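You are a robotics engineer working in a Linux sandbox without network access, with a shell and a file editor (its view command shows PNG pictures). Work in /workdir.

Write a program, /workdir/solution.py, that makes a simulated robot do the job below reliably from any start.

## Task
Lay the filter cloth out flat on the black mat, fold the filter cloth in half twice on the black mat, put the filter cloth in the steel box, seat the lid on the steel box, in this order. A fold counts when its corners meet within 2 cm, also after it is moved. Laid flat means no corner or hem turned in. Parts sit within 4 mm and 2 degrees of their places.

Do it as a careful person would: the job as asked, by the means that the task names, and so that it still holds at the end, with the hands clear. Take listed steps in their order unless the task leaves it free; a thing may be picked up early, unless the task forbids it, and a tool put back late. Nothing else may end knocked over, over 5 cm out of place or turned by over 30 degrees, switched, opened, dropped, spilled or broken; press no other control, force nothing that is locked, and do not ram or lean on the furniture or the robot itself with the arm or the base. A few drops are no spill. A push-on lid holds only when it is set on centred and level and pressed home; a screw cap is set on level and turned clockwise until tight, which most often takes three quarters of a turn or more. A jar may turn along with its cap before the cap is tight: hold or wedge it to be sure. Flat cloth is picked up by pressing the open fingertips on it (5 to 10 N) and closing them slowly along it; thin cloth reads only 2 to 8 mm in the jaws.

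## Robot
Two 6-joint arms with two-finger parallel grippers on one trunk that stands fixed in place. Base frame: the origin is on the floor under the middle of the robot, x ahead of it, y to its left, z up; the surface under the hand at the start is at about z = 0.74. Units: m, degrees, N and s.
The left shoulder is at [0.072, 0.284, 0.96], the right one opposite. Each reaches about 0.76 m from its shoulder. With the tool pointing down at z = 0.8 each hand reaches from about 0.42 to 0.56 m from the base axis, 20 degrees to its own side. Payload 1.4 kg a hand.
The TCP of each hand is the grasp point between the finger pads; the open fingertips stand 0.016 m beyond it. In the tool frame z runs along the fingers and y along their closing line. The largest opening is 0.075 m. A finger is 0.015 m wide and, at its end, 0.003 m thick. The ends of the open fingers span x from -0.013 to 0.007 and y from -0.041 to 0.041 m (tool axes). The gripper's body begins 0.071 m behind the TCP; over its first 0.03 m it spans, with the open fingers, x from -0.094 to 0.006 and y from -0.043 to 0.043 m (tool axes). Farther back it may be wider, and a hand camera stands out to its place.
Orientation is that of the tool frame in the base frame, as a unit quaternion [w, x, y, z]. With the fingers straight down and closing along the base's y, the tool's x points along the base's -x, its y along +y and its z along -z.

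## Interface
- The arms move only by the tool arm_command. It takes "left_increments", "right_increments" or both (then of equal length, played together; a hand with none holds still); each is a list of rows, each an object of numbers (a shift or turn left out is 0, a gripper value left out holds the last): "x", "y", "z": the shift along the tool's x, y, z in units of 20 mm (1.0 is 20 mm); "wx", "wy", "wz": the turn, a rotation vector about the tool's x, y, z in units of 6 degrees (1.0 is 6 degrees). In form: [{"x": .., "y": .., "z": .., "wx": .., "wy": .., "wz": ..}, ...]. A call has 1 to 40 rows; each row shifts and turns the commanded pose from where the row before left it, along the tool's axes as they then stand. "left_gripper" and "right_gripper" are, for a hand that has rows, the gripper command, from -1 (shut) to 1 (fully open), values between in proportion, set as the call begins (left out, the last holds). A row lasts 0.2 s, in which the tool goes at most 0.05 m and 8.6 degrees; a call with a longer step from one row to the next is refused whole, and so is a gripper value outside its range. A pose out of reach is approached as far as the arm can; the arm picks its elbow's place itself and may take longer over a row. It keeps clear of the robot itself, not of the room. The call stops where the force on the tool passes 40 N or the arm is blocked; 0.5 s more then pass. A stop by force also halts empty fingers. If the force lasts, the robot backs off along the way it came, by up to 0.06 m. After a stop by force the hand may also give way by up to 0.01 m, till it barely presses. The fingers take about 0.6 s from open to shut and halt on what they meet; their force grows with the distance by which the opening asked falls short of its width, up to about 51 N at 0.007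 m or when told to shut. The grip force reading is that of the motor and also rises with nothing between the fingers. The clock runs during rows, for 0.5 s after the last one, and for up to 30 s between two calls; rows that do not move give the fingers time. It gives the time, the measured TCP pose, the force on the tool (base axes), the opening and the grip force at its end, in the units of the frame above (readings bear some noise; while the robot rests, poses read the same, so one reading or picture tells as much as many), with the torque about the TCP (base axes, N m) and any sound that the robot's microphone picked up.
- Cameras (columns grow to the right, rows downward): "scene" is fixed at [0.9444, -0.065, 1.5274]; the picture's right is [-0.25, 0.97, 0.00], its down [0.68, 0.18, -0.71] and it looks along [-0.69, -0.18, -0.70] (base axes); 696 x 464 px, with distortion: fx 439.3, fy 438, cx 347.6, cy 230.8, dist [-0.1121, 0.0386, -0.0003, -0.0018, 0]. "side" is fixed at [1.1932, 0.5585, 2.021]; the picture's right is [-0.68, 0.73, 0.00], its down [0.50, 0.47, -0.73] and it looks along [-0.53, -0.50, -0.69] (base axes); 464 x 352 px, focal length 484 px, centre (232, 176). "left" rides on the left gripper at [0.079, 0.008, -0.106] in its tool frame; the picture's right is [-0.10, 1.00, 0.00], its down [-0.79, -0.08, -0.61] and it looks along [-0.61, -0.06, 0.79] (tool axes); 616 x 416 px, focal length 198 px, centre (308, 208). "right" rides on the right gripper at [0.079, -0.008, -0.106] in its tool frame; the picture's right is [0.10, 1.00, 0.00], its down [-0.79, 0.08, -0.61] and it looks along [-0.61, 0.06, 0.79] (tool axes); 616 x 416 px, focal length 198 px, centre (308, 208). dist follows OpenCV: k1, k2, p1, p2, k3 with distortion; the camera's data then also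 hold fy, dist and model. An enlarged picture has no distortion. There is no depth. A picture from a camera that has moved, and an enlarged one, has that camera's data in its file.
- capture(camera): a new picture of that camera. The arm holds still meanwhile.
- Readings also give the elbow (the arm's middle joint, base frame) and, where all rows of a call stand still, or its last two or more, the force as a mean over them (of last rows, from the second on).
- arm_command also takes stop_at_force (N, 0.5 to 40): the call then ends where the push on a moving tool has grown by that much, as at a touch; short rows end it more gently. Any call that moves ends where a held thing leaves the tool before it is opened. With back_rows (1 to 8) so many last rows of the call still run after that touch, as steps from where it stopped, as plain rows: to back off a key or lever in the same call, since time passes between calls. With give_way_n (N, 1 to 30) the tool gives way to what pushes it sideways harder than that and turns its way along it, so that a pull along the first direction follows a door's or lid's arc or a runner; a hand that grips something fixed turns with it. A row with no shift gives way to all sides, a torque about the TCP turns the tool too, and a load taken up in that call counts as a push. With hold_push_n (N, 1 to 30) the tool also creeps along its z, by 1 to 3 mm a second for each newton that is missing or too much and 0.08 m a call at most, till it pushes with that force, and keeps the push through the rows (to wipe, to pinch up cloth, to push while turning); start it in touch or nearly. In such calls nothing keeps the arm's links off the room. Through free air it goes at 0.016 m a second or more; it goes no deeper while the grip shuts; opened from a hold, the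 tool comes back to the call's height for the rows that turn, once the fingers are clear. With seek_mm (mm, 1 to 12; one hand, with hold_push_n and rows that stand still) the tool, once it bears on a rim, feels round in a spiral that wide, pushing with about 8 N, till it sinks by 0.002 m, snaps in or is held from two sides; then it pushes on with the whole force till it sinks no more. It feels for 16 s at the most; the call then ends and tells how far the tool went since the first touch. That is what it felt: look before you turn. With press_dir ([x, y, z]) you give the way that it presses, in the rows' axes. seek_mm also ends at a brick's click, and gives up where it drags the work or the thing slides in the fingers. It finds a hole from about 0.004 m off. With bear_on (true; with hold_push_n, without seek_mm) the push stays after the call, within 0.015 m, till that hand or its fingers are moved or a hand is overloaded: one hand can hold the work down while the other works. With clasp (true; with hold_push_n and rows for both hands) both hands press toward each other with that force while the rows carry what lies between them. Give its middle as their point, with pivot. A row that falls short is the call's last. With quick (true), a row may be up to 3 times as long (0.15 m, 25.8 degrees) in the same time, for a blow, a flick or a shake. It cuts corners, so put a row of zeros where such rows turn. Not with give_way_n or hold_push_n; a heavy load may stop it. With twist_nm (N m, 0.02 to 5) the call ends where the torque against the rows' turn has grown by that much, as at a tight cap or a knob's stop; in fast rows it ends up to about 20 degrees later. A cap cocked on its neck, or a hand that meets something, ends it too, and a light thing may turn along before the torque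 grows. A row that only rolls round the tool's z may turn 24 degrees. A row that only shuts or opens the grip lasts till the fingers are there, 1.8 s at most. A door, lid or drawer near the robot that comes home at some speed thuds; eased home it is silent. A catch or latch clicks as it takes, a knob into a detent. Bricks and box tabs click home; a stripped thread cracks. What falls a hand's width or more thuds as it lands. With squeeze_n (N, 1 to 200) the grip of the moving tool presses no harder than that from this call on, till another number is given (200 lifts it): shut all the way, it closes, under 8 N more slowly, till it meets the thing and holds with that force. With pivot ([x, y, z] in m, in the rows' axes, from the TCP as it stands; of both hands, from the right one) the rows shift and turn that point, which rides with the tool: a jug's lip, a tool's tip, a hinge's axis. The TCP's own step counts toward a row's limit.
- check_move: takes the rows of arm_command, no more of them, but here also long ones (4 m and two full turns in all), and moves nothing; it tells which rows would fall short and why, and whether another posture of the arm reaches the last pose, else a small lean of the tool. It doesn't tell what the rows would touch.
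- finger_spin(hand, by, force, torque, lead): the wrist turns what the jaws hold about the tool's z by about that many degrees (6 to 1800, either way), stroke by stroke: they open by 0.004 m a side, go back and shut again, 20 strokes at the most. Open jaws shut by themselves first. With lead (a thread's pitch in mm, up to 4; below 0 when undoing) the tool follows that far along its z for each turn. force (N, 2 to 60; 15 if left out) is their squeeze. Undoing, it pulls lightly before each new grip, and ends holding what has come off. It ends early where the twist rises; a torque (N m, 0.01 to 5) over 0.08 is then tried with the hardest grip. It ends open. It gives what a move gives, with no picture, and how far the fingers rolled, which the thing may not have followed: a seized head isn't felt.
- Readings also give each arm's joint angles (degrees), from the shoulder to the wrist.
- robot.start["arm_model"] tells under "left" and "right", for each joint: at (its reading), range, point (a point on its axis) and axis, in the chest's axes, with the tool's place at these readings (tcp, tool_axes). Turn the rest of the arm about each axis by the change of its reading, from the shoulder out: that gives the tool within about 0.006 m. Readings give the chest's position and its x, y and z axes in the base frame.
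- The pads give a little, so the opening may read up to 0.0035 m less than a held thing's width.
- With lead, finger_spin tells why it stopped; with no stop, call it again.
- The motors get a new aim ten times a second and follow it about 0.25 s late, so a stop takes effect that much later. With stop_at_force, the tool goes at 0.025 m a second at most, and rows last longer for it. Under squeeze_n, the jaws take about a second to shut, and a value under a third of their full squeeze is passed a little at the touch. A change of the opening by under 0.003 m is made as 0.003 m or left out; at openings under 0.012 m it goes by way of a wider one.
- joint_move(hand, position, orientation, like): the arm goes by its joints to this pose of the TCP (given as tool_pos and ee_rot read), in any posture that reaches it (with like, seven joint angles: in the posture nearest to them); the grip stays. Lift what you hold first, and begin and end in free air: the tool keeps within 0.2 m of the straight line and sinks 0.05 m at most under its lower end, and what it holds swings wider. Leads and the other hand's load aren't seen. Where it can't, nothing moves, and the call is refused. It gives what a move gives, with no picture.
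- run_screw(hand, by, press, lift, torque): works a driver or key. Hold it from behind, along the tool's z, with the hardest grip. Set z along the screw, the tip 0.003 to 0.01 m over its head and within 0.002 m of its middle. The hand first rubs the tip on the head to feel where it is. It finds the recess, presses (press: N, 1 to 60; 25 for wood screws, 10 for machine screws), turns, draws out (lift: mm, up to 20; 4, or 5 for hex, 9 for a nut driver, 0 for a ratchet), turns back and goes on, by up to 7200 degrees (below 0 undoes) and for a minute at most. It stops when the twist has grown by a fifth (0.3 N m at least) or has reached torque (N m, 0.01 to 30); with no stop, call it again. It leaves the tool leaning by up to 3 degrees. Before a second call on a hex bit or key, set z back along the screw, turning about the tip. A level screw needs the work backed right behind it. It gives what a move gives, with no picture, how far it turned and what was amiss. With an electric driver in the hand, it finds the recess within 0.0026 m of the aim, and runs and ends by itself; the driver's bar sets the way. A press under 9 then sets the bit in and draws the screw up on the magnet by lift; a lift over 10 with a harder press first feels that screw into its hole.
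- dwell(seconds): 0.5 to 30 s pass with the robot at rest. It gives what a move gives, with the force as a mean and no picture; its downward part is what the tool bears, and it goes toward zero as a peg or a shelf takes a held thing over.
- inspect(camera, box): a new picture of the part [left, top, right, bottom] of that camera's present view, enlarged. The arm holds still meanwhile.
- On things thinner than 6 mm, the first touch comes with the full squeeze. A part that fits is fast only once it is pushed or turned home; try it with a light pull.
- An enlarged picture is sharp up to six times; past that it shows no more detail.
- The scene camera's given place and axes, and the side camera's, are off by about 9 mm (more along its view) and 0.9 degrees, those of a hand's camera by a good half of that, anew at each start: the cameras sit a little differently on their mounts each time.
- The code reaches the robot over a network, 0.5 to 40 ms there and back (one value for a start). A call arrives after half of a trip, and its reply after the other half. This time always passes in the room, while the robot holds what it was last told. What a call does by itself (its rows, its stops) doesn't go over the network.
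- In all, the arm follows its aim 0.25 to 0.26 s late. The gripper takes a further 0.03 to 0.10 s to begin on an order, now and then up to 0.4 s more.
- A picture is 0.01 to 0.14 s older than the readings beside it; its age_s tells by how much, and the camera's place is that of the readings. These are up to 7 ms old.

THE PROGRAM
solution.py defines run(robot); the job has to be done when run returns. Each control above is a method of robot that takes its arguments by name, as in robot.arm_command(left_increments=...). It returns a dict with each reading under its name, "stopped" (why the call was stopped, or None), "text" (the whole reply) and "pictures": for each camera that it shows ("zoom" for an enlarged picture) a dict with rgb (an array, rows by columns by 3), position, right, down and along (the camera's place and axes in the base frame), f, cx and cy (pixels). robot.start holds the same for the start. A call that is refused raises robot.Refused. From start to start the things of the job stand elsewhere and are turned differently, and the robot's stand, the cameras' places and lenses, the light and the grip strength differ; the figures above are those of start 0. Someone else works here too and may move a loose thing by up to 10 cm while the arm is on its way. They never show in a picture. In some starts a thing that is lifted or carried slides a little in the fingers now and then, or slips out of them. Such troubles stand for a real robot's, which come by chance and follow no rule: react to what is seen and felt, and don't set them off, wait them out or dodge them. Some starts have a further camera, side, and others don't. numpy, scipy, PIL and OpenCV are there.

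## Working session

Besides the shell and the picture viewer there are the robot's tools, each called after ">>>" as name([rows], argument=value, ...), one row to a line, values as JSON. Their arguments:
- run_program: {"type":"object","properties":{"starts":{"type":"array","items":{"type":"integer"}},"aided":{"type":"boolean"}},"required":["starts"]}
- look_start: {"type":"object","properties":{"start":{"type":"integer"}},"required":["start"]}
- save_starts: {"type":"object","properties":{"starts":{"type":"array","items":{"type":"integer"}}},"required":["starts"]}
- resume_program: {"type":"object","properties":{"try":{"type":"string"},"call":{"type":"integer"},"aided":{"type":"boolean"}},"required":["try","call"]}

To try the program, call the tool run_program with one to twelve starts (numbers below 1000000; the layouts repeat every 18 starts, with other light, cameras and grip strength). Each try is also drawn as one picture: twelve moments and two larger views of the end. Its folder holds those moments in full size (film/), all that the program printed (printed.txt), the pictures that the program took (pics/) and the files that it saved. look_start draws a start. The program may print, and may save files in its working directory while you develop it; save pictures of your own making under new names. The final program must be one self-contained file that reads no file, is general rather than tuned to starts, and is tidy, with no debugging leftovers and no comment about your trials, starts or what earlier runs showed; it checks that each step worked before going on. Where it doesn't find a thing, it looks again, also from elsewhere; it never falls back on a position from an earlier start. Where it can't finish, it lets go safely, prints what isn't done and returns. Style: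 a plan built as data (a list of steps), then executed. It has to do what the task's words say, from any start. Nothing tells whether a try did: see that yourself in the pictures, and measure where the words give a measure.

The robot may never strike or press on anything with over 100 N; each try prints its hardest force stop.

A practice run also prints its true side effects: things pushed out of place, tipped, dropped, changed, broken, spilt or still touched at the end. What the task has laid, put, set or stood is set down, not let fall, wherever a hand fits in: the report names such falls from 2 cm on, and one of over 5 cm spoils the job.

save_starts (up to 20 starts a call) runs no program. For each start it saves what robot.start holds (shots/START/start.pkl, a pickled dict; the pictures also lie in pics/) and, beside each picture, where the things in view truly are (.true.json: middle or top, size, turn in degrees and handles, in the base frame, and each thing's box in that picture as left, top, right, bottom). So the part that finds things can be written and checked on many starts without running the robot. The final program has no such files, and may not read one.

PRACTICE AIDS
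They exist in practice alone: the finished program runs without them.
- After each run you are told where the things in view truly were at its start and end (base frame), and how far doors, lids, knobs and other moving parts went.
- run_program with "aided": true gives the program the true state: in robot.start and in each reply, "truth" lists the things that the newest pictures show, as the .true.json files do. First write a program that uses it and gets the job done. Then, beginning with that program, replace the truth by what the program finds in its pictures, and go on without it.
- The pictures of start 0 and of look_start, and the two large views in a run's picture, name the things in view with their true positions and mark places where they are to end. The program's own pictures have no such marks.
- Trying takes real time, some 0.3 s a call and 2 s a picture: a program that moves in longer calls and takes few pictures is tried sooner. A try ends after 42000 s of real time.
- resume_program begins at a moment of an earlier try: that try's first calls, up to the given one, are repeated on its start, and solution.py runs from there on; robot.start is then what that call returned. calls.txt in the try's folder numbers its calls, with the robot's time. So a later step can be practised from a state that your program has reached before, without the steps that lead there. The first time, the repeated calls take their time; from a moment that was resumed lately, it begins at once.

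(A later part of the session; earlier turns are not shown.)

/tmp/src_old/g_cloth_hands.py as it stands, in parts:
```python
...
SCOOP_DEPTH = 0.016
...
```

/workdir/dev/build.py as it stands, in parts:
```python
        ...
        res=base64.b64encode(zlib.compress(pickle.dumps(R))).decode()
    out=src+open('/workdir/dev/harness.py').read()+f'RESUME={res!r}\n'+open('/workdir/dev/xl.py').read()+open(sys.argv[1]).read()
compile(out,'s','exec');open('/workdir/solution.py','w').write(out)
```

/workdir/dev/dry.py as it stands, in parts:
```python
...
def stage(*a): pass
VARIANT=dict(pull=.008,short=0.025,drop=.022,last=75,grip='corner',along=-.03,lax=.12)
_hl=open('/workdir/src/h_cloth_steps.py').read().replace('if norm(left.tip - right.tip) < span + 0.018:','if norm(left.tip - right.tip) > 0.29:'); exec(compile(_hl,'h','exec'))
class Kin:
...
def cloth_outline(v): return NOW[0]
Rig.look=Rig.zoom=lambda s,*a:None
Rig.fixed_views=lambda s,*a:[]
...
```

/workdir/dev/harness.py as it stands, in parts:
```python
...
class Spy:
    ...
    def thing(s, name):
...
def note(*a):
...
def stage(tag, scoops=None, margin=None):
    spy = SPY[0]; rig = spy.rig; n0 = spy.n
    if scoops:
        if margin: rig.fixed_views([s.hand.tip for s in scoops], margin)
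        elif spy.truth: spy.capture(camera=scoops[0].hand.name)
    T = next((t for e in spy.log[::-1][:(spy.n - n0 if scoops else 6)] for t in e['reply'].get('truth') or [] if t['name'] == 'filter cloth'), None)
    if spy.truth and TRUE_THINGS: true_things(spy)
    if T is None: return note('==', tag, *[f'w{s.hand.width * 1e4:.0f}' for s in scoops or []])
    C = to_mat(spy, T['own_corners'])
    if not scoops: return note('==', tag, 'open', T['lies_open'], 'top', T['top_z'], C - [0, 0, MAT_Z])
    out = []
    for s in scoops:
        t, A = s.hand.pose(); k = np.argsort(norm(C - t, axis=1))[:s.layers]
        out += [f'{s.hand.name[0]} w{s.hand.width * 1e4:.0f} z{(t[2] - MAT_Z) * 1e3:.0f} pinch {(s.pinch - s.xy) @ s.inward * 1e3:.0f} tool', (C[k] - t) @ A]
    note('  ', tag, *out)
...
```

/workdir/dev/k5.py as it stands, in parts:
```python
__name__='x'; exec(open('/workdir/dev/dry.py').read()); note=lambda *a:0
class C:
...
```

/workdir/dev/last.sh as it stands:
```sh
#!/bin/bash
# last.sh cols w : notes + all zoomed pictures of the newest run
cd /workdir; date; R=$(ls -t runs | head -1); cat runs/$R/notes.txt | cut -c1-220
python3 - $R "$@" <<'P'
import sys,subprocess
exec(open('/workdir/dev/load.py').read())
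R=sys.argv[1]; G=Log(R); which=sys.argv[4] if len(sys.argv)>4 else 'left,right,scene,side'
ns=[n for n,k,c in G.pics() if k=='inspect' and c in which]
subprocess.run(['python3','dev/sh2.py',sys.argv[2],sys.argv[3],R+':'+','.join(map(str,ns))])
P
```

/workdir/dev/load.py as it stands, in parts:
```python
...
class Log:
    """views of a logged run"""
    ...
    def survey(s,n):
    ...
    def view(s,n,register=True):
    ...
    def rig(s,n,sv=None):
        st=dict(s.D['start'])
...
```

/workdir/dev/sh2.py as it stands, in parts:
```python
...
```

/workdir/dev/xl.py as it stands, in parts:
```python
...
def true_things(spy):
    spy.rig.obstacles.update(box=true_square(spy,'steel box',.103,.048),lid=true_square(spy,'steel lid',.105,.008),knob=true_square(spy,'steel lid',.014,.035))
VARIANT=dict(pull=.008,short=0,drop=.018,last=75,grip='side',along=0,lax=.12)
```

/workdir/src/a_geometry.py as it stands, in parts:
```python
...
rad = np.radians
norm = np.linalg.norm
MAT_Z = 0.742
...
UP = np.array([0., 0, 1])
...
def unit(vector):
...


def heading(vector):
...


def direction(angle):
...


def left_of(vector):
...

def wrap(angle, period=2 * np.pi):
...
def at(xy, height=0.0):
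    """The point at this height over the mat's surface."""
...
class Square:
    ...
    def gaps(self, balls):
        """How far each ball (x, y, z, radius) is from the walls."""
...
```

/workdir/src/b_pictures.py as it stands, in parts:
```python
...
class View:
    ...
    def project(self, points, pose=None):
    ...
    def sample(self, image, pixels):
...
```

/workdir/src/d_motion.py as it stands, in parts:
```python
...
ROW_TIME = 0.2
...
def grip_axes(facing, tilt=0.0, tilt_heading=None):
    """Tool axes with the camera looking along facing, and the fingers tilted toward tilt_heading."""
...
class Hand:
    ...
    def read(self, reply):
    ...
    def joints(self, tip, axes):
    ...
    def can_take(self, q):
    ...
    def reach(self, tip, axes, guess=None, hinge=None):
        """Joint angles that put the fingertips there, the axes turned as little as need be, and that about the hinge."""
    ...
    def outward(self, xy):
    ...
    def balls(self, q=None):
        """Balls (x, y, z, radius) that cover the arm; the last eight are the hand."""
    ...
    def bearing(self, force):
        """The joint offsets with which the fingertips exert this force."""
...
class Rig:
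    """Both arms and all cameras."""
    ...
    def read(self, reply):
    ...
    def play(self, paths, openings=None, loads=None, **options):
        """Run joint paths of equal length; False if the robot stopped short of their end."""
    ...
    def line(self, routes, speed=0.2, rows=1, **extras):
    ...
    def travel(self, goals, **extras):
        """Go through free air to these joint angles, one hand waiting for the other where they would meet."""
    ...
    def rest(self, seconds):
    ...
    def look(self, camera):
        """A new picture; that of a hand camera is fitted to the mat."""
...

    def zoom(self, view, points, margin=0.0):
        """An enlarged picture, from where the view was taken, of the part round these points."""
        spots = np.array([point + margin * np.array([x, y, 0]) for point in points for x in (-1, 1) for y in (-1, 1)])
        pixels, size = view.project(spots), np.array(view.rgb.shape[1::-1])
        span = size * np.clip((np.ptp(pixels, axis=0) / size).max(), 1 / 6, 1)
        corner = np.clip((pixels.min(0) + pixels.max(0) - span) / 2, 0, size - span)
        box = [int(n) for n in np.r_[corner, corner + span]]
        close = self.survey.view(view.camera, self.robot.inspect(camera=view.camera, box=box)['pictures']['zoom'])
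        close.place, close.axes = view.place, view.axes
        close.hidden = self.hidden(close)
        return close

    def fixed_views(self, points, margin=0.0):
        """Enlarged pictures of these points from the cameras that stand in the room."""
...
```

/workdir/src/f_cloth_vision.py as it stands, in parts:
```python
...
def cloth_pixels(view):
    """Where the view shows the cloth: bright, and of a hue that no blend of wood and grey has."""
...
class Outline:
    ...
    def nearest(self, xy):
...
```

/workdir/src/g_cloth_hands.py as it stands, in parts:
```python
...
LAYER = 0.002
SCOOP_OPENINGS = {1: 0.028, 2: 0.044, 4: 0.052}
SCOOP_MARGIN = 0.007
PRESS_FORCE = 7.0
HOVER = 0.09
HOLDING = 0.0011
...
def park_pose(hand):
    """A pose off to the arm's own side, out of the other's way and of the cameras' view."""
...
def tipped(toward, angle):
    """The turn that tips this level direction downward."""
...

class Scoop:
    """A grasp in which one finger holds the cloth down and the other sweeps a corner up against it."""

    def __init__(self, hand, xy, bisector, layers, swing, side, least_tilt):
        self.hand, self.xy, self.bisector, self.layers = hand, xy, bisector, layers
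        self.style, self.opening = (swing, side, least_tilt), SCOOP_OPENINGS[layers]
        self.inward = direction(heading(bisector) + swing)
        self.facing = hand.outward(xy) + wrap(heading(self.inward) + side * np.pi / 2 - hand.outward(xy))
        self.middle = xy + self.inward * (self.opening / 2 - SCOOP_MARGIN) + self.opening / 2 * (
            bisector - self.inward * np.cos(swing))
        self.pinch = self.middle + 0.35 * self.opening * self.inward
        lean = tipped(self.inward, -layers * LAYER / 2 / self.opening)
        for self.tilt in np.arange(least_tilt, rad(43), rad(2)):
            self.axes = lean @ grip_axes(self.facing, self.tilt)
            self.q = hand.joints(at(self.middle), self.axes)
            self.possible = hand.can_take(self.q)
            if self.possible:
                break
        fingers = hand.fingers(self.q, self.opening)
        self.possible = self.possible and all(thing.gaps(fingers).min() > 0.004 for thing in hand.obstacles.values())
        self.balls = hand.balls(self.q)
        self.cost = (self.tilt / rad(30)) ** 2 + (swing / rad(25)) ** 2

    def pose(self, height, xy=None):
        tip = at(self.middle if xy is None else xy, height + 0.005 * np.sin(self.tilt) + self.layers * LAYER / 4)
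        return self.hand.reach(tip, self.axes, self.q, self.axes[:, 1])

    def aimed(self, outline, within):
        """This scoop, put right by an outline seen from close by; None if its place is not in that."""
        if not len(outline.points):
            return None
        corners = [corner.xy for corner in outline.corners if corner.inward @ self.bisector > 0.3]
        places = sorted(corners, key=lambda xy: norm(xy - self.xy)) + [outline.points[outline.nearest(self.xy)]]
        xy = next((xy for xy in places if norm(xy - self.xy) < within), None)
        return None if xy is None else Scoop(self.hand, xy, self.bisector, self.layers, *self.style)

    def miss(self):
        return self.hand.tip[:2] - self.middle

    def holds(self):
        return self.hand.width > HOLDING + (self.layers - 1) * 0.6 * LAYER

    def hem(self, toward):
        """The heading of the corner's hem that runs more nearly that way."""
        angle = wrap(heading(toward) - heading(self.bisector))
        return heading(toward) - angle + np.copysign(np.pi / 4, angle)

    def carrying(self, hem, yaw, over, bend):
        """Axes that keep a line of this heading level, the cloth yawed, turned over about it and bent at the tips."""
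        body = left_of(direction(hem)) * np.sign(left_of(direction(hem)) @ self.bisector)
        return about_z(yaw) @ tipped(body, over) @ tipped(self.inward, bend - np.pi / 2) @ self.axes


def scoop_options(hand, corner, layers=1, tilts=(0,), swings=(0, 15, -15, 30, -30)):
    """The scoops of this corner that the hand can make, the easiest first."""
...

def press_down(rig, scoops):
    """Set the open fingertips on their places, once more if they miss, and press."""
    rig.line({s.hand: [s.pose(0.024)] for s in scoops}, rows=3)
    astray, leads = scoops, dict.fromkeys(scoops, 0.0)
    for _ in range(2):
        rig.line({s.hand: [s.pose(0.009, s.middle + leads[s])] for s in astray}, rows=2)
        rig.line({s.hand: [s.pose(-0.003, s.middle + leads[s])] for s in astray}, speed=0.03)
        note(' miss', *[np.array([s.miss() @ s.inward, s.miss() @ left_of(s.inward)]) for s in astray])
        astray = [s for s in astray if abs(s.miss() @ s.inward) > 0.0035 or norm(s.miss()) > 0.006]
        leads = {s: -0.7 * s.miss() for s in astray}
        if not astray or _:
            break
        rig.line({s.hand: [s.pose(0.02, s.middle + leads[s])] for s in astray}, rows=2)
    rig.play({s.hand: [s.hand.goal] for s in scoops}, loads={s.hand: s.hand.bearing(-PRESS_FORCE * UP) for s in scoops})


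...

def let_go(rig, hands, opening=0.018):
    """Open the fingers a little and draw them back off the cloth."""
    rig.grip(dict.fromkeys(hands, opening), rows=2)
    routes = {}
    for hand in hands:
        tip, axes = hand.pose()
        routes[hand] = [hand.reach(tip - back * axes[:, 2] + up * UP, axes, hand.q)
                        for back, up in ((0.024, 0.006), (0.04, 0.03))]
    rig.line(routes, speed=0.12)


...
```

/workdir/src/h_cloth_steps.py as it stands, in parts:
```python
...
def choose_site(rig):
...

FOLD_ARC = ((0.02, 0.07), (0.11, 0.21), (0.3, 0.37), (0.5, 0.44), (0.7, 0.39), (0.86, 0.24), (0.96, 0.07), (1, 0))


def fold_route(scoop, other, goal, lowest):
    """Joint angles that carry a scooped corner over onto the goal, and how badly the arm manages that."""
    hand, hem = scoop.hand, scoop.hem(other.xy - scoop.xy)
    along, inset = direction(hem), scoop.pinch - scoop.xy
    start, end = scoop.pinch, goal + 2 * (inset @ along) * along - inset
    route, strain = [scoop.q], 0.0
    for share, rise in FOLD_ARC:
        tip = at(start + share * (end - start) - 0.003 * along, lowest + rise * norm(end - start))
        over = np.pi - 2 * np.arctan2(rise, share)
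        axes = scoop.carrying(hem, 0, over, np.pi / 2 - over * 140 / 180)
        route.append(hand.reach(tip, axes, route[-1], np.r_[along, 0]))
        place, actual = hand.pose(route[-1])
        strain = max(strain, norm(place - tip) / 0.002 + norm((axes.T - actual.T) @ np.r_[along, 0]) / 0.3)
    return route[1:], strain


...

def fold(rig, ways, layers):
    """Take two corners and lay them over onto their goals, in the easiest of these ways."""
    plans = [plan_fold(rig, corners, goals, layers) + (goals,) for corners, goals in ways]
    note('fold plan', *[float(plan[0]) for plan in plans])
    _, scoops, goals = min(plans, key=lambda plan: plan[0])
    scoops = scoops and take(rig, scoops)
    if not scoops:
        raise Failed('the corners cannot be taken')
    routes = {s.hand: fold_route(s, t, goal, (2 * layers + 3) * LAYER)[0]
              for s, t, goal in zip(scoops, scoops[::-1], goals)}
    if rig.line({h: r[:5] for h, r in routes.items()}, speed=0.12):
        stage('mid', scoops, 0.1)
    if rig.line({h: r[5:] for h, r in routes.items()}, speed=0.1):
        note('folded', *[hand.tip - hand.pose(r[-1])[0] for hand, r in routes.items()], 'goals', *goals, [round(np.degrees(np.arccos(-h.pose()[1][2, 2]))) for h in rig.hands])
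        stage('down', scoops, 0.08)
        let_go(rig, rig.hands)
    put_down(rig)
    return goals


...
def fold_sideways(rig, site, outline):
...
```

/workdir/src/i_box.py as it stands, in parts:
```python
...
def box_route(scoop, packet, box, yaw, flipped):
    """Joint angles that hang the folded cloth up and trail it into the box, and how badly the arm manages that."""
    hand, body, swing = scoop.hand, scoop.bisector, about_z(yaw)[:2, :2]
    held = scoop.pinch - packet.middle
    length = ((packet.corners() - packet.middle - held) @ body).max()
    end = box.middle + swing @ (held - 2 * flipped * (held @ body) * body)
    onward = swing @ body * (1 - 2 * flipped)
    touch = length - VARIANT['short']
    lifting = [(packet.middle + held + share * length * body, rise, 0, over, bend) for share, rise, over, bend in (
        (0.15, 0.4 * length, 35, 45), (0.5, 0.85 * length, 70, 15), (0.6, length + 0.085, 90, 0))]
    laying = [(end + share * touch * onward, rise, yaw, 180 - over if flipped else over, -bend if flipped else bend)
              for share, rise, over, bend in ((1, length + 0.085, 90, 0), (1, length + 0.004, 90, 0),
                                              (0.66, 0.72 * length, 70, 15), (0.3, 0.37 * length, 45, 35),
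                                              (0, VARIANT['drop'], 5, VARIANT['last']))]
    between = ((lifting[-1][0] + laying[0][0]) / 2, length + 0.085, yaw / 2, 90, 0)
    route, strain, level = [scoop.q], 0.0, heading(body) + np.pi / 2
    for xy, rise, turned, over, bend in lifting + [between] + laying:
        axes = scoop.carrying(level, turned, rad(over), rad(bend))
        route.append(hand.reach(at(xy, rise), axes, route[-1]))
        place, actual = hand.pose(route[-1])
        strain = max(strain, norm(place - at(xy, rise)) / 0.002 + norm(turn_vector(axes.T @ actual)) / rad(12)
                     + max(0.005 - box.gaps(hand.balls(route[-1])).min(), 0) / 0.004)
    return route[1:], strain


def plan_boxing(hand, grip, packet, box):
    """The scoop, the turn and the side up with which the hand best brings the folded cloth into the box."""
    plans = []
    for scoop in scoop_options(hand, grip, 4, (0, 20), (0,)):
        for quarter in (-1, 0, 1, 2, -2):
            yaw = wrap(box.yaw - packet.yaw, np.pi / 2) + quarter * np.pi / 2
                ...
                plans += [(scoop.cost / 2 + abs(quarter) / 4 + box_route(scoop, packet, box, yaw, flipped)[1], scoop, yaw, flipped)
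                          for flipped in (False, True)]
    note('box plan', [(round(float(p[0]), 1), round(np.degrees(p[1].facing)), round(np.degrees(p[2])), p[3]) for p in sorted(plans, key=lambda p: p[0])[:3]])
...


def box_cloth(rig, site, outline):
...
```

View /workdir/dev/t.png

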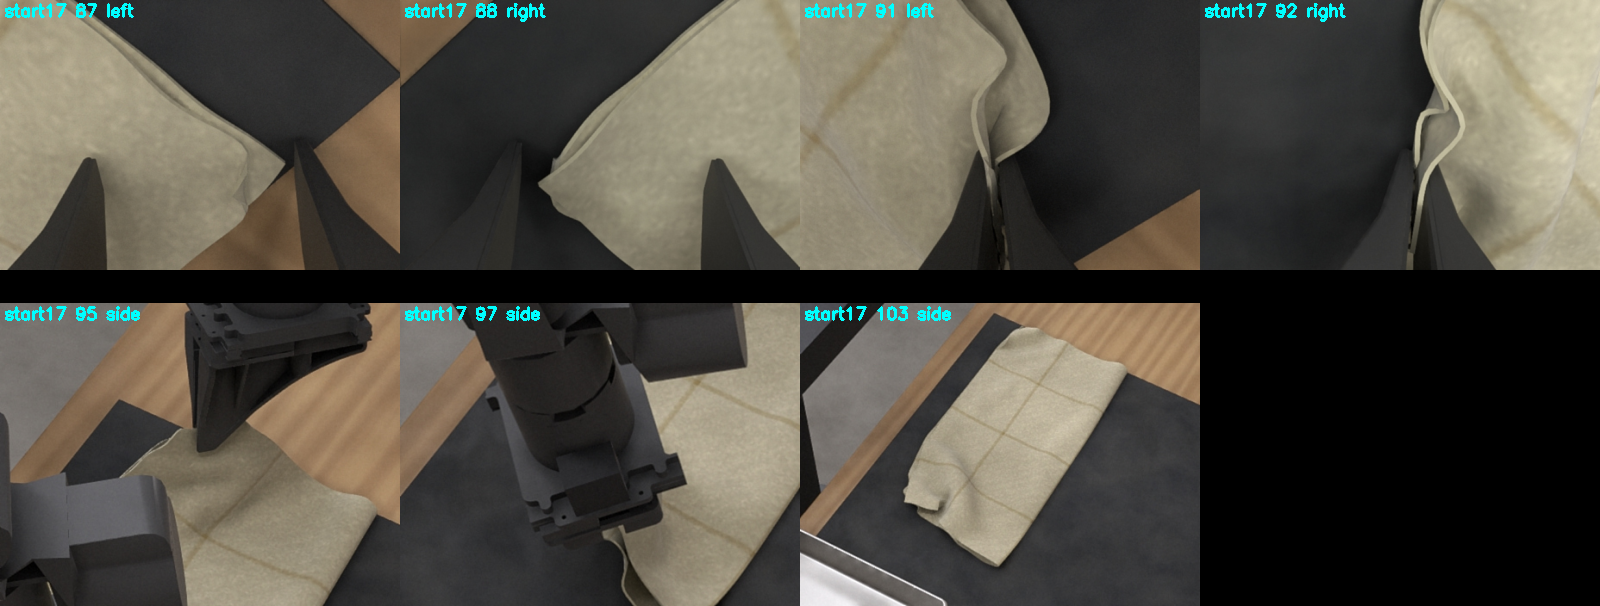

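```bash
cd /workdir
python3 - <<'E'
s=open('/workdir/src/g_cloth_hands.py').read()
a=s.index('class Scoop:'); b=s.index('    def hem(self, toward):')
s=s[:a]+'''class Scoop:
    """A grasp in which one finger holds the cloth down and the other sweeps a corner over the mat up against it."""

    def __init__(self, hand, xy, bisector, layers, swing, side, least_tilt):
        self.hand, self.xy, self.bisector, self.layers = hand, xy, bisector, layers
        self.style, self.opening = (swing, side, least_tilt), SCOOP_OPENINGS[layers]
        self.inward = direction(heading(bisector) + swing)
        self.facing = hand.outward(xy) + wrap(heading(self.inward) + side * np.pi / 2 - hand.outward(xy))
        self.middle = xy + self.inward * (self.opening / 2 - SCOOP_MARGIN) + self.opening / 2 * (
            bisector - self.inward * np.cos(swing))
        self.pinch = self.middle + self.opening / 2 * self.inward
        self.lean = (0.8 * layers + 0.25) * LAYER / self.opening
        for self.tilt in np.arange(least_tilt, rad(43), rad(2)):
            self.axes = grip_axes(self.facing, self.tilt)
            self.q = hand.joints(at(self.middle), self.leaning(0))
            self.possible = hand.can_take(self.q)
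            if self.possible:
                break
        fingers = hand.fingers(self.q, self.opening)
        self.possible = self.possible and all(thing.gaps(fingers).min() > 0.004 for thing in hand.obstacles.values())
        self.balls = hand.balls(self.q)
        self.cost = (self.tilt / rad(30)) ** 2 + (swing / rad(25)) ** 2

    def leaning(self, shut):
        """Axes that keep the outer finger on the mat when the jaws are so far shut."""
        return tipped(self.inward, -self.lean - SWEEP_LEAN * shut ** 2) @ self.axes

    def pose(self, height, xy=None, shut=0.0):
        tip = at(self.middle if xy is None else xy, height + 0.005 * np.sin(self.tilt) + self.layers * LAYER / 4)
        return self.hand.reach(tip, self.leaning(shut), self.q, self.axes[:, 1])

    def aimed(self, outline, within):
        """This scoop, put right by an outline seen from close by; None if its place is not in that."""
        if not len(outline.points):
            return None
        corners = [corner.xy for corner in outline.corners if corner.inward @ self.bisector > 0.3]
        places = sorted(corners, key=lambda xy: norm(xy - self.xy)) + [outline.points[outline.nearest(self.xy)]]
        xy = next((xy for xy in places if norm(xy - self.xy) < within), None)
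        return None if xy is None else Scoop(self.hand, xy, self.bisector, self.layers, *self.style)

    def miss(self):
        return self.hand.tip[:2] - self.middle

    def leaves_layer(self, view):
        """Whether the hand's camera shows cloth still lying outside the outer finger."""
        spots = [at(self.pinch - back * self.inward + aside * unit(self.axes[:2, 0]), LAYER)
                 for back in np.linspace(0.012, 0.02, 5) for aside in np.linspace(0, 0.006, 4)]
        share = view.sample(np.float32(cloth_pixels(view)), view.project(spots)).mean()
        note('  left behind', float(share))
        return share > 0.5

'''+s[b:]
s=s.replace("SCOOP_OPENINGS = {1: 0.028, 2: 0.044, 4: 0.052}\nSCOOP_MARGIN = 0.007\nPRESS_FORCE = 7.0\n","SCOOP_OPENINGS = {1: 0.038, 2: 0.042, 4: 0.05}\nSCOOP_MARGIN = 0.006\nSCOOP_DEPTH = {1: 0.026, 2: 0.026, 4: 0.03}\nSWEEP_LEAN = rad(7)\nJAW_SPEED = 0.026\nPRESS_FORCE = 2.0\n")
a=s.index('def press_down'); b=s.index('def let_go')
s=s[:a]+'''def touch_down(rig, scoops):
    """Set the open fingertips on their places, once more if they miss."""
    rig.line({s.hand: [s.pose(0.024)] for s in scoops}, rows=3)
    astray, leads = scoops, dict.fromkeys(scoops, 0.0)
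    for again in (False, True):
        rig.line({s.hand: [s.pose(0.009, s.middle + leads[s])] for s in astray}, rows=2)
        rig.line({s.hand: [s.pose(-0.003, s.middle + leads[s])] for s in astray}, speed=0.03,
                 loads={s.hand: s.hand.bearing(-PRESS_FORCE * UP) for s in astray})
        note(' miss', *[np.array([s.miss() @ s.inward, s.miss() @ left_of(s.inward)]) for s in astray])
        astray = [s for s in astray if not -0.007 < s.miss() @ s.inward < 0.004 or norm(s.miss()) > 0.008]
        if again or not astray:
            break
        leads = {s: -0.7 * s.miss() for s in astray}
        rig.line({s.hand: [s.pose(0.02, s.middle + leads[s])] for s in astray}, rows=2)


def sweep(rig, scoops):
    """Shut the jaws slowly while each hand follows its inner finger's place."""
    closed = JAW_SPEED * ROW_TIME * np.arange(1, max(s.opening for s in scoops) / JAW_SPEED / ROW_TIME + 1)
    paths = {s.hand: [s.pose(-0.003, s.hand.tip[:2] + shut * (s.pinch - s.hand.tip[:2]), shut)
                      for shut in np.minimum(closed / s.opening, 1)] for s in scoops}
    rig.play(paths, openings=dict.fromkeys(paths, 0.0), loads={hand: hand.load for hand in paths}, squeeze_n=30)
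    if max(hand.width for hand in paths) > 0.006:
        rig.rest(0.5)
    note('  swept', *[f'w{s.hand.width * 1e4:.0f} lag {(s.pinch - s.hand.tip[:2]) @ s.inward * 1e3:.0f} z{(s.hand.tip[2] - MAT_Z) * 1e3:.1f}' for s in scoops])
    for scoop in scoops:
        scoop.pinch = scoop.hand.tip[:2]
    rig.line({s.hand: [s.pose(0.012, s.pinch, 1)] for s in scoops}, speed=0.1)


def take(rig, scoops, within=0.025):
    """Look closely, set the open fingers down and sweep the corners up; the scoops as made, or None."""
    made = {scoop.hand: scoop for scoop in scoops}
    idle = {hand: park_pose(hand) for hand in rig.hands if hand not in made}
    for _ in range(3):
        if not rig.travel({s.hand: s.pose(HOVER) for s in scoops} | idle, openings={s.hand: s.opening for s in scoops}):
            return None
        idle = {}
        scoops = [s.aimed(cloth_outline([rig.look(s.hand.name)]), within) for s in scoops]
        if None in scoops:
            note('aim failed')
            return None
        made.update({s.hand: s for s in scoops})
        touch_down(rig, scoops)
        note(*[f'press {s.hand.name[0]} {(s.xy * 1e3).round()} in {np.degrees(heading(s.inward)):.0f} face {np.degrees(s.facing):.0f} tilt {np.degrees(s.tilt):.0f} z{(s.hand.tip[2] - MAT_Z) * 1e3:.0f} off {s.miss() @ s.inward * 1e3:.0f},{s.miss() @ left_of(s.inward) * 1e3:.0f} F{s.hand.force[2]:.0f} |' for s in scoops])
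        sweep(rig, scoops)
        stage('held', scoops)
        scoops = [s for s in scoops if s.hand.width < HOLDING or s.layers > 1 and s.leaves_layer(rig.glance(s.hand))]
        if not scoops:
            return list(made.values())
        rig.line({s.hand: [s.pose(0.008, s.xy + SCOOP_DEPTH[s.layers] * s.bisector, 1)] for s in scoops}, speed=0.05)
        let_go(rig, [scoop.hand for scoop in scoops])
    return None


'''+s[b:]
open('/workdir/src/g_cloth_hands.py','w').write(s)

s=open('/workdir/src/d_motion.py').read()
s=s.replace('''    def zoom(self, view''','''    def glance(self, hand):
        """A new picture of a hand's camera, placed by the arm's readings alone."""
        return self.survey.view(hand.name, self.robot.capture(camera=hand.name)['pictures'][hand.name])

    def zoom(self, view''')
open('/workdir/src/d_motion.py','w').write(s)

s=open('/workdir/src/h_cloth_steps.py').read()
a=s.index('def fold_route'); b=s.index('def fold(rig')
s=s[:a]+'''def fold_route(scoop, other, goal, arc=None):
    """Joint angles that carry a scooped corner over onto the goal, and how badly the arm manages that."""
    hand, hem = scoop.hand, scoop.hem(other.xy - scoop.xy)
    along, inset = direction(hem), SCOOP_DEPTH[scoop.layers] * scoop.bisector
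    start, end = scoop.xy + inset, goal + 2 * (inset @ along) * along - inset
    route, strain = [scoop.q], 0.0
    for share, rise in arc or FOLD_ARC:
        tip = at(start + share * (end - start) + VARIANT['slack'] * (1 - share ** 4) * along,
                 (2 * scoop.layers + 3) * LAYER + rise * norm(end - start))
        over = np.pi - 2 * np.arctan2(rise, share)
        axes = scoop.carrying(hem, 0, over, np.pi / 2 - over * 140 / 180)
        route.append(hand.reach(tip, axes, route[-1], np.r_[along, 0]))
        place, actual = hand.pose(route[-1])
        strain = max(strain, norm(place - tip) / 0.002 + norm((axes.T - actual.T) @ np.r_[along, 0]) / 0.3)
    return route[1:], strain


def plan_fold(rig, corners, goals, layers):
    """The cost and the scoops, by the left hand and the right, that best carry the corners onto the goals."""
    choices = []
    for hand, corner, other, goal in zip(rig.hands, corners, corners[::-1], goals):
        choices.append([])
        tilts = (0,) if layers == 1 else (24, 36) if corner.xy[0] < other.xy[0] else (0, 12)
        for scoop in scoop_options(hand, corner, layers, tilts, (0, 15, -15))[:4]:
            route, strain = fold_route(scoop, other, goal, FOLD_ARC[1::2])
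            stops = np.array([scoop.pose(HOVER), scoop.q] + route)
            between = interp1d(range(len(stops)), stops, axis=0)(np.linspace(0, len(stops) - 1, 2 * len(stops) - 1))
            choices[-1].append((scoop.cost + strain, scoop, [hand.balls(q) for q in between]))
    plans = [(a + b + max(0.035 - min(map(gap_between, left_balls, right_balls)), 0) / 0.005, [s, t])
             for a, s, left_balls in choices[0] for b, t, right_balls in choices[1]]
    return min(plans, key=lambda plan: plan[0], default=(np.inf, None))


'''+s[b:]
s=s.replace("fold_route(s, t, goal, (2 * layers + 3) * LAYER)[0]\n              for","fold_route(s, t, goal)[0] for")
s=s.replace("FOLD_ARC = ((0.02, 0.07), (0.11, 0.21), (0.3, 0.37), (0.5, 0.44), (0.7, 0.39), (0.86, 0.24), (0.96, 0.07), (1, 0))","FOLD_ARC = ((0.03, 0.07), (0.11, 0.2), (0.3, 0.32), (0.5, 0.36), (0.68, 0.3), (0.83, 0.17), (0.95, 0.05), (1, 0))")
open('/workdir/src/h_cloth_steps.py','w').write(s)
s=open('/workdir/src/i_box.py').read()
s=s.replace("held = scoop.pinch - packet.middle","held = scoop.xy + SCOOP_DEPTH[4] * body - packet.middle")
open('/workdir/src/i_box.py','w').write(s)
s=open('/workdir/dev/xl.py').read()
s=s.replace("VARIANT=dict(pull=.008,short=0,drop=.018,last=75,grip='side',along=0,lax=.12)","VARIANT=dict(pull=.008,short=.025,drop=.022,last=75,grip='corner',along=0,lax=.12,slack=.003)")
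open('/workdir/dev/xl.py','w').write(s)
s=open('/workdir/dev/dry.py').read()
s=s.replace("VARIANT=dict(pull=.008,short=0.025,drop=.022,last=75,grip='corner',along=-.03,lax=.12)","exec([l for l in open('/workdir/dev/xl.py') if l.startswith('VARIANT')][0])").replace("Rig.look=Rig.zoom=lambda s,*a:None","Rig.look=Rig.zoom=Rig.glance=lambda s,*a:None\nScoop.leaves_layer=lambda *a:False")
open('/workdir/dev/dry.py','w').write(s)
s=open('/workdir/dev/harness.py').read()
s=s.replace("elif spy.truth: spy.capture(camera=scoops[0].hand.name)","elif spy.truth: [spy.inspect(camera=s.hand.name,box=[238,140,378,234]) for s in scoops]")
open('/workdir/dev/harness.py','w').write(s)
E
python3 dev/dry.py 17 1 2 2>&1 | cut -c1-250
```

```text
17 [-0.016  0.032]
  start t=3 {}
  trail t=32 {}
    [array([0.09, 0.07]), array([-0.13, -0.15])]
  tri t=66 {}
    [array([-0.175,  0.191]), array([-0.175, -0.127])]
  sq t=95 {}
  flaw 0.07362130369455583
    fold plan 2.44817155973013
  fold1 t=125 {'box': (11, 'fold/fold_far_to_near [21, 18] [ 10.  38. 100.  12.  63.  54.]')}
    fold plan 6.355990063120583 6.180541822182705
  fold2 t=151 {'arms': (7, 'travel/take [27. 42. 75. 53.  8. 17.]'), 'crowdr': (-8, 'let_go/fold 23 [ 39.  85.  30.  40.  34. -84.]')}
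    box plan [(1.3, 45, 0, False), (1.3, 45, 0, True), (1.3, 45, 0, False)]
  box t=182 {}
  cpu 19
1 [0.034 0.032]
  start t=3 {}
  trail t=32 {}
    [array([0.09, 0.07]), array([-0.13, -0.15])]
  tri t=62 {}
    [array([-0.125,  0.191]), array([-0.125, -0.127])]
  sq t=92 {}
  flaw 0.0736213036945602
    fold plan 2.2396244626077673
  fold1 t=121 {}
    fold plan 6.329821405187957 5.444061505452543
  fold2 t=153 {'crowdl': (-4, 'fold/fold_sideways 7 [-17.  31. 157. -53. -33.  26.]')}
    box plan [(0.4, 45, 0, True), (0.6, 45, -90, False), (1.1, 45, 0, False)]
  box t=183 {}
  cpu 21
2 [-0.041  0.032]
  start t=3 {}
  trail t=32 {}
    [array([0.09, 0.07]), array([-0.13, -0.15])]
  tri t=68 {'crowdl': (-7, 'lead/hang_and_lay 24 [ -1.  51. 122. -13. -74.   4.]')}
    [array([-0.2  ,  0.191]), array([-0.2  , -0.127])]
  sq t=98 {}
  flaw 0.07362130369455583
    fold plan 4.2724135309704785
  fold1 t=127 {'crowdr': (-5, 'sweep/take 34 [ 6. 79. 28. 60. 27. 49.]'), 'box': (8, 'sweep/take [15, 18] [ 6. 79. 28. 60. 27. 49.]')}
    fold plan 2.851199623654683 3.942481328484549
  fold2 t=156 {'crowdl': (-7, 'let_go/fold 23 [-36.  85.  31.  40. -34.  82.]')}
    box plan [(0.9, -45, 0, False), (0.9, -45, 0, True), (1.1, -45, 0, True)]
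  box t=184 {}
  cpu 19
```

```bash
cd /workdir; sed -i 's/for flipped in (False, True)\]/for flipped in VARIANT["flips"]]/' src/i_box.py; sed -i 's/slack=.003)/slack=.003,flips=(False,))/' dev/xl.py; cat > dev/x9.py <<'E'
def experiment(spy,rig,resumed):
    true_things(spy); site=choose_site(rig)
    o=cloth_outline(rig.fixed_views([at(site.xy(-.07))],.18)+[rig.look(h.name) for h in rig.hands])
    o=fold_sideways(rig,site,o); box_cloth(rig,site,o)
E
python3 dev/build.py dev/x9.py 012_start17 82 012_start7 126
```

```text
(no output)
```

>>> resume_program(try="012_start17", call=82, aided=true)

```text
start 17: the program ran to its end; ended at 227 s after 75 calls; force stops 0; side effects: none; picture: runs/016_start17/film.png
truly, at the start (base frame, m): filter cloth middle [0.399, 0.304, 0.757], its own corners [[0.391, 0.382, 0.743], [0.477, 0.292, 0.741], [0.479, 0.201, 0.743], [0.255, 0.291, 0.741]], 29% lying open; black mat top [0.48, 0.03, 0.742], turned -90.0 degrees; cloth box top [0.38, -0.287, 0.744], turned -90.0 degrees; steel lid middle [0.642, -0.254, 0.758], turned -76.0 degrees; steel box middle [0.38, -0.287, 0.765], turned -90.0 degrees
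truly, at the end (base frame, m): filter cloth middle [0.325, -0.289, 0.752], its own corners [[0.263, -0.225, 0.746], [0.254, -0.272, 0.758], [0.248, -0.257, 0.77], [0.256, -0.223, 0.755]], 22% lying open; black mat top [0.48, 0.03, 0.742], turned -90.0 degrees; cloth box top [0.349, -0.287, 0.744], turned -87.0 degrees; steel lid middle [0.642, -0.254, 0.758], turned -76.0 degrees; steel box middle [0.349, -0.287, 0.765], turned -87.0 degrees
```

```bash
cd /workdir; dev/last.sh 5 380 left,right,side
```

```text
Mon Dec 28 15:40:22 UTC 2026
[86 0s] fold plan 7.196 5.896
[92 135s]  miss [-1, 6] [0, 1]
[92 135s] press l [-170. -135.] in 45 face -45 tilt 36 z1 off -1,6 F10 | press r [ -18. -126.] in 135 face 45 tilt 12 z3 off 0,1 F9 |
[93 138s]   swept w25 lag 7 z2.4 w25 lag 8 z2.5
[96 139s]    held l w25 z13 pinch 29 tool [[10, 4, -2], [-7, 4, -14]] r w25 z12 pinch 28 tool [[83, 81, -17], [83, 84, 4]]
[97 139s]   left behind 0.000
[98 139s]   left behind 0.000
[101 146s]    mid l w25 z104 pinch 29 tool [[11, 0, -3], [-6, 1, -15]] r w25 z104 pinch 28 tool [[111, -30, 35], [125, -29, 19]]
[102 151s] folded [8, 1, 0] [-5, -1, 1] goals [-180, 198] [-22, 194] [69, 42]
[104 151s]    down l w25 z14 pinch 29 tool [[6, -3, -2], [-10, -3, -12]] r w25 z15 pinch 28 tool [[93, -48, 15], [93, -67, 15]]
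[111 164s] == area 0.0219 open 0.240 top 0.783 [[-181, 197, 1], [-167, 156, 20], [-164, 166, 41], [-176, 192, 9]]
[111 164s] box plan [(1.2, 46, 2, False), (1.2, 46, 2, False), (1.5, 46, -88, False)]
[116 174s]  miss [0, -3]
[116 174s] press r [-180.  201.] in -44 face 46 tilt 24 z7 off 0,-3 F11 |
[117 177s]   swept w40 lag 8 z8.2
[119 179s]    held r w40 z14 pinch 36 tool [[2, 0, -3], [2, 23, -7], [23, -7, -21], [31, -9, -5]]
[120 179s]   left behind 1.000
[128 189s]  miss [3, -7]
[128 189s] press r [-185.  199.] in -44 face 46 tilt 24 z7 off 3,-7 F10 |
[129 192s]   swept w42 lag 5 z7.6
[131 193s]    held r w42 z20 pinch 39 tool [[-5, 2, -6], [0, 24, 0], [19, 1, -24], [33, 0, -6]]
[132 193s]   left behind 1.000
[140 203s]  miss [2, 1]
[140 203s] press r [-178.  193.] in -44 face 46 tilt 22 z6 off 2,1 F8 |
[141 207s]   swept w50 lag 8 z7.4
[143 208s]    held r w50 z26 pinch 36 tool [[-2, 1, -2], [-5, 1, -16], [31, -2, -20], [15, -2, -34]]
[144 208s]   left behind 0.133
[147 214s]    hanging r w50 z269 pinch 36 tool [[-3, 1, -4], [-7, 1, -17], [29, -1, -21], [15, -2, -35]]
[150 219s]    laid in r w50 z21 pinch 36 tool [[-3, 3, -7], [-5, 2, -21], [31, 0, -23], [16, 0, -38]]
[157 227s] == area 0.0217 open 0.220 top 0.771 [[-217, -255, 4], [-226, -302, 16], [-232, -287, 28], [-224, -253, 13]]
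```

View /workdir/dev/t.png

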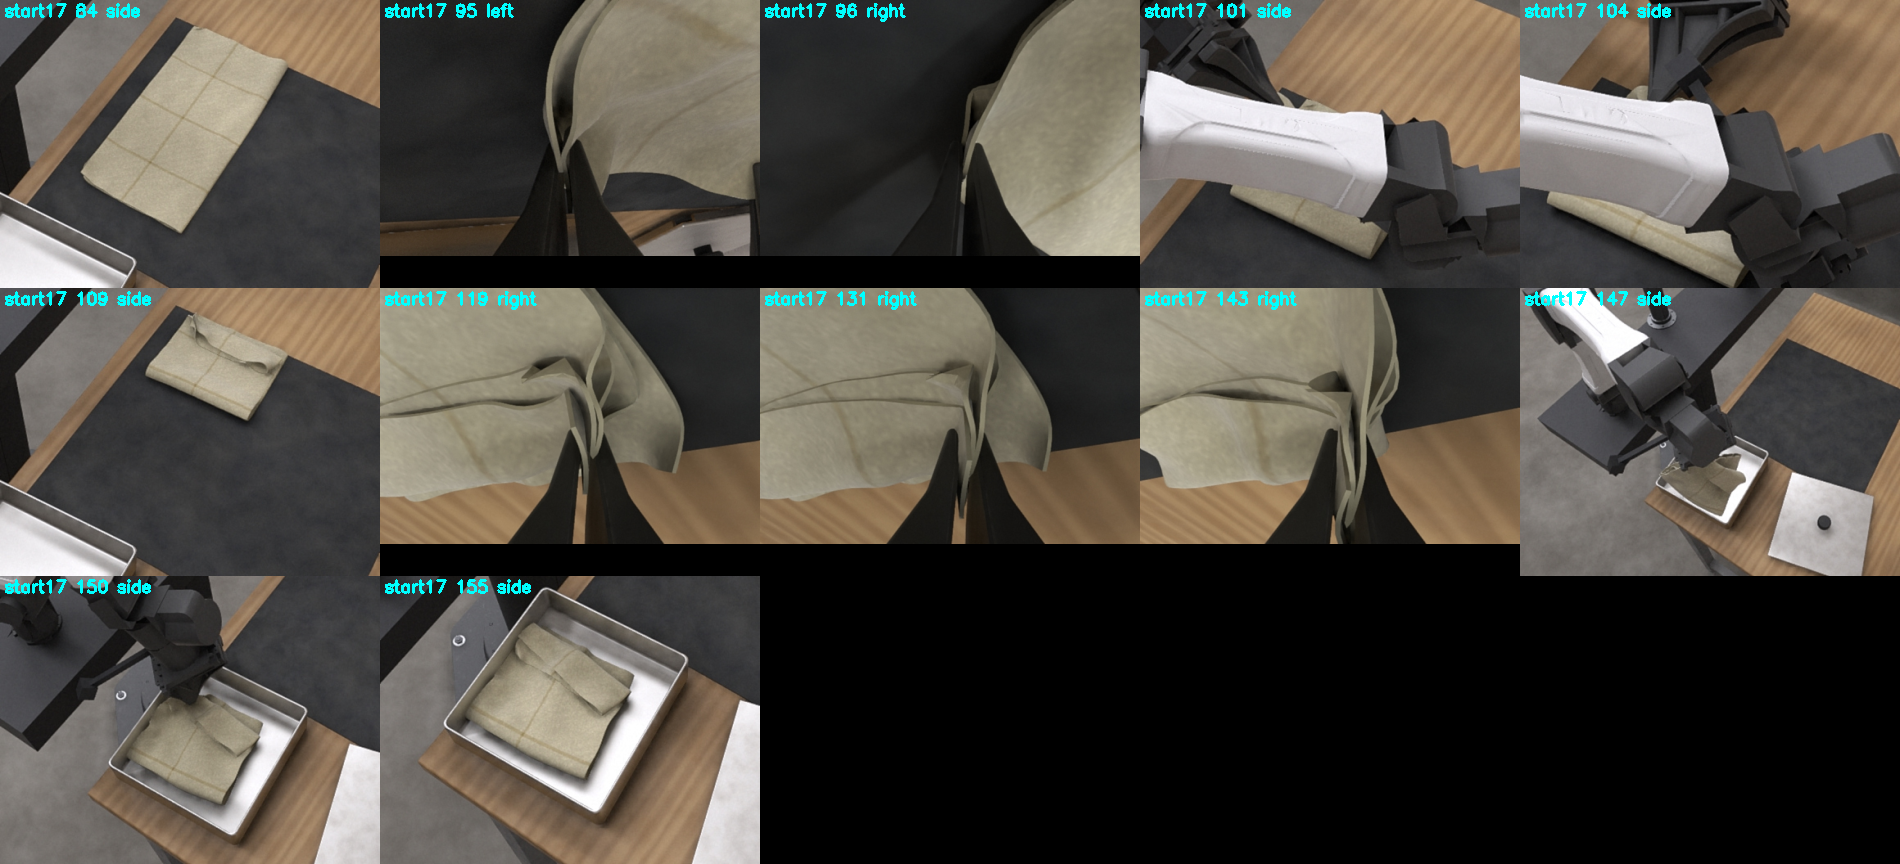

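```bash
cd /workdir; python3 dev/sh2.py 3 600 016_start17:100,103,108,101,104,109; python3 - <<'E'
exec(open('/workdir/dev/load.py').read())
G=Log('016_start17')
for n in (94,99,102,105,106):
    r=G.rig(n); print(n,[(h.tip-[0,0,MAT_Z],'z',h.pose()[1][:,2],'y',h.pose()[1][:,1],np.degrees(h.q).round()) for h in r.hands][0]); print('  ',[(h.tip-[0,0,MAT_Z],'z',h.pose()[1][:,2],'y',h.pose()[1][:,1],np.degrees(h.q).round()) for h in r.hands][1])
E
```

```text
94 (array([-0.151, -0.114,  0.013]), 'z', array([ 0.534, -0.295, -0.792]), 'y', array([0.689, 0.695, 0.206]), array([-62.,  38., 111.,  -4.,  19.,   7.]))
   (array([-0.037, -0.108,  0.012]), 'z', array([-0.003,  0.283, -0.959]), 'y', array([-0.692,  0.692,  0.207]), array([25., 52., 79., 43., 16., 18.]))
99 (array([-0.155,  0.081,  0.104]), 'z', array([ 0.903, -0.199, -0.381]), 'y', array([0.424, 0.554, 0.717]), array([-63.,   9., 166., -54.,  44., -27.]))
   (array([-0.039,  0.087,  0.104]), 'z', array([-0.241,  0.725, -0.645]), 'y', array([0.245, 0.688, 0.683]), array([ 31.,  77.,  26.,  62.,  49., -45.]))
102 (array([-0.154,  0.181,  0.014]), 'z', array([ 0.335, -0.868, -0.366]), 'y', array([ 0.234,  0.453, -0.86 ]), array([ 19.,  40., 143., -12., -69., -16.]))
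   (array([-0.046,  0.175,  0.015]), 'z', array([-0.104,  0.667, -0.738]), 'y', array([0.611, 0.628, 0.482]), array([ 40.,  86.,  27.,  42.,  36., -83.]))
105 (array([-0.153,  0.181,  0.015]), 'z', array([ 0.336, -0.868, -0.365]), 'y', array([ 0.241,  0.454, -0.858]), array([ 19.,  40., 143., -12., -69., -16.]))
   (array([-0.044,  0.177,  0.015]), 'z', array([-0.095,  0.67 , -0.736]), 'y', array([0.614, 0.621, 0.487]), array([ 40.,  86.,  27.,  41.,  36., -84.]))
106 (array([-0.164,  0.217,  0.058]), 'z', array([ 0.342, -0.897, -0.28 ]), 'y', array([ 0.494,  0.425, -0.759]), array([ 28.,  34., 135.,  30., -73., -62.]))
   (array([-0.044,  0.145,  0.06 ]), 'z', array([-0.112,  0.652, -0.75 ]), 'y', array([0.624, 0.633, 0.458]), array([ 38.,  73.,  42.,  42.,  37., -81.]))
```

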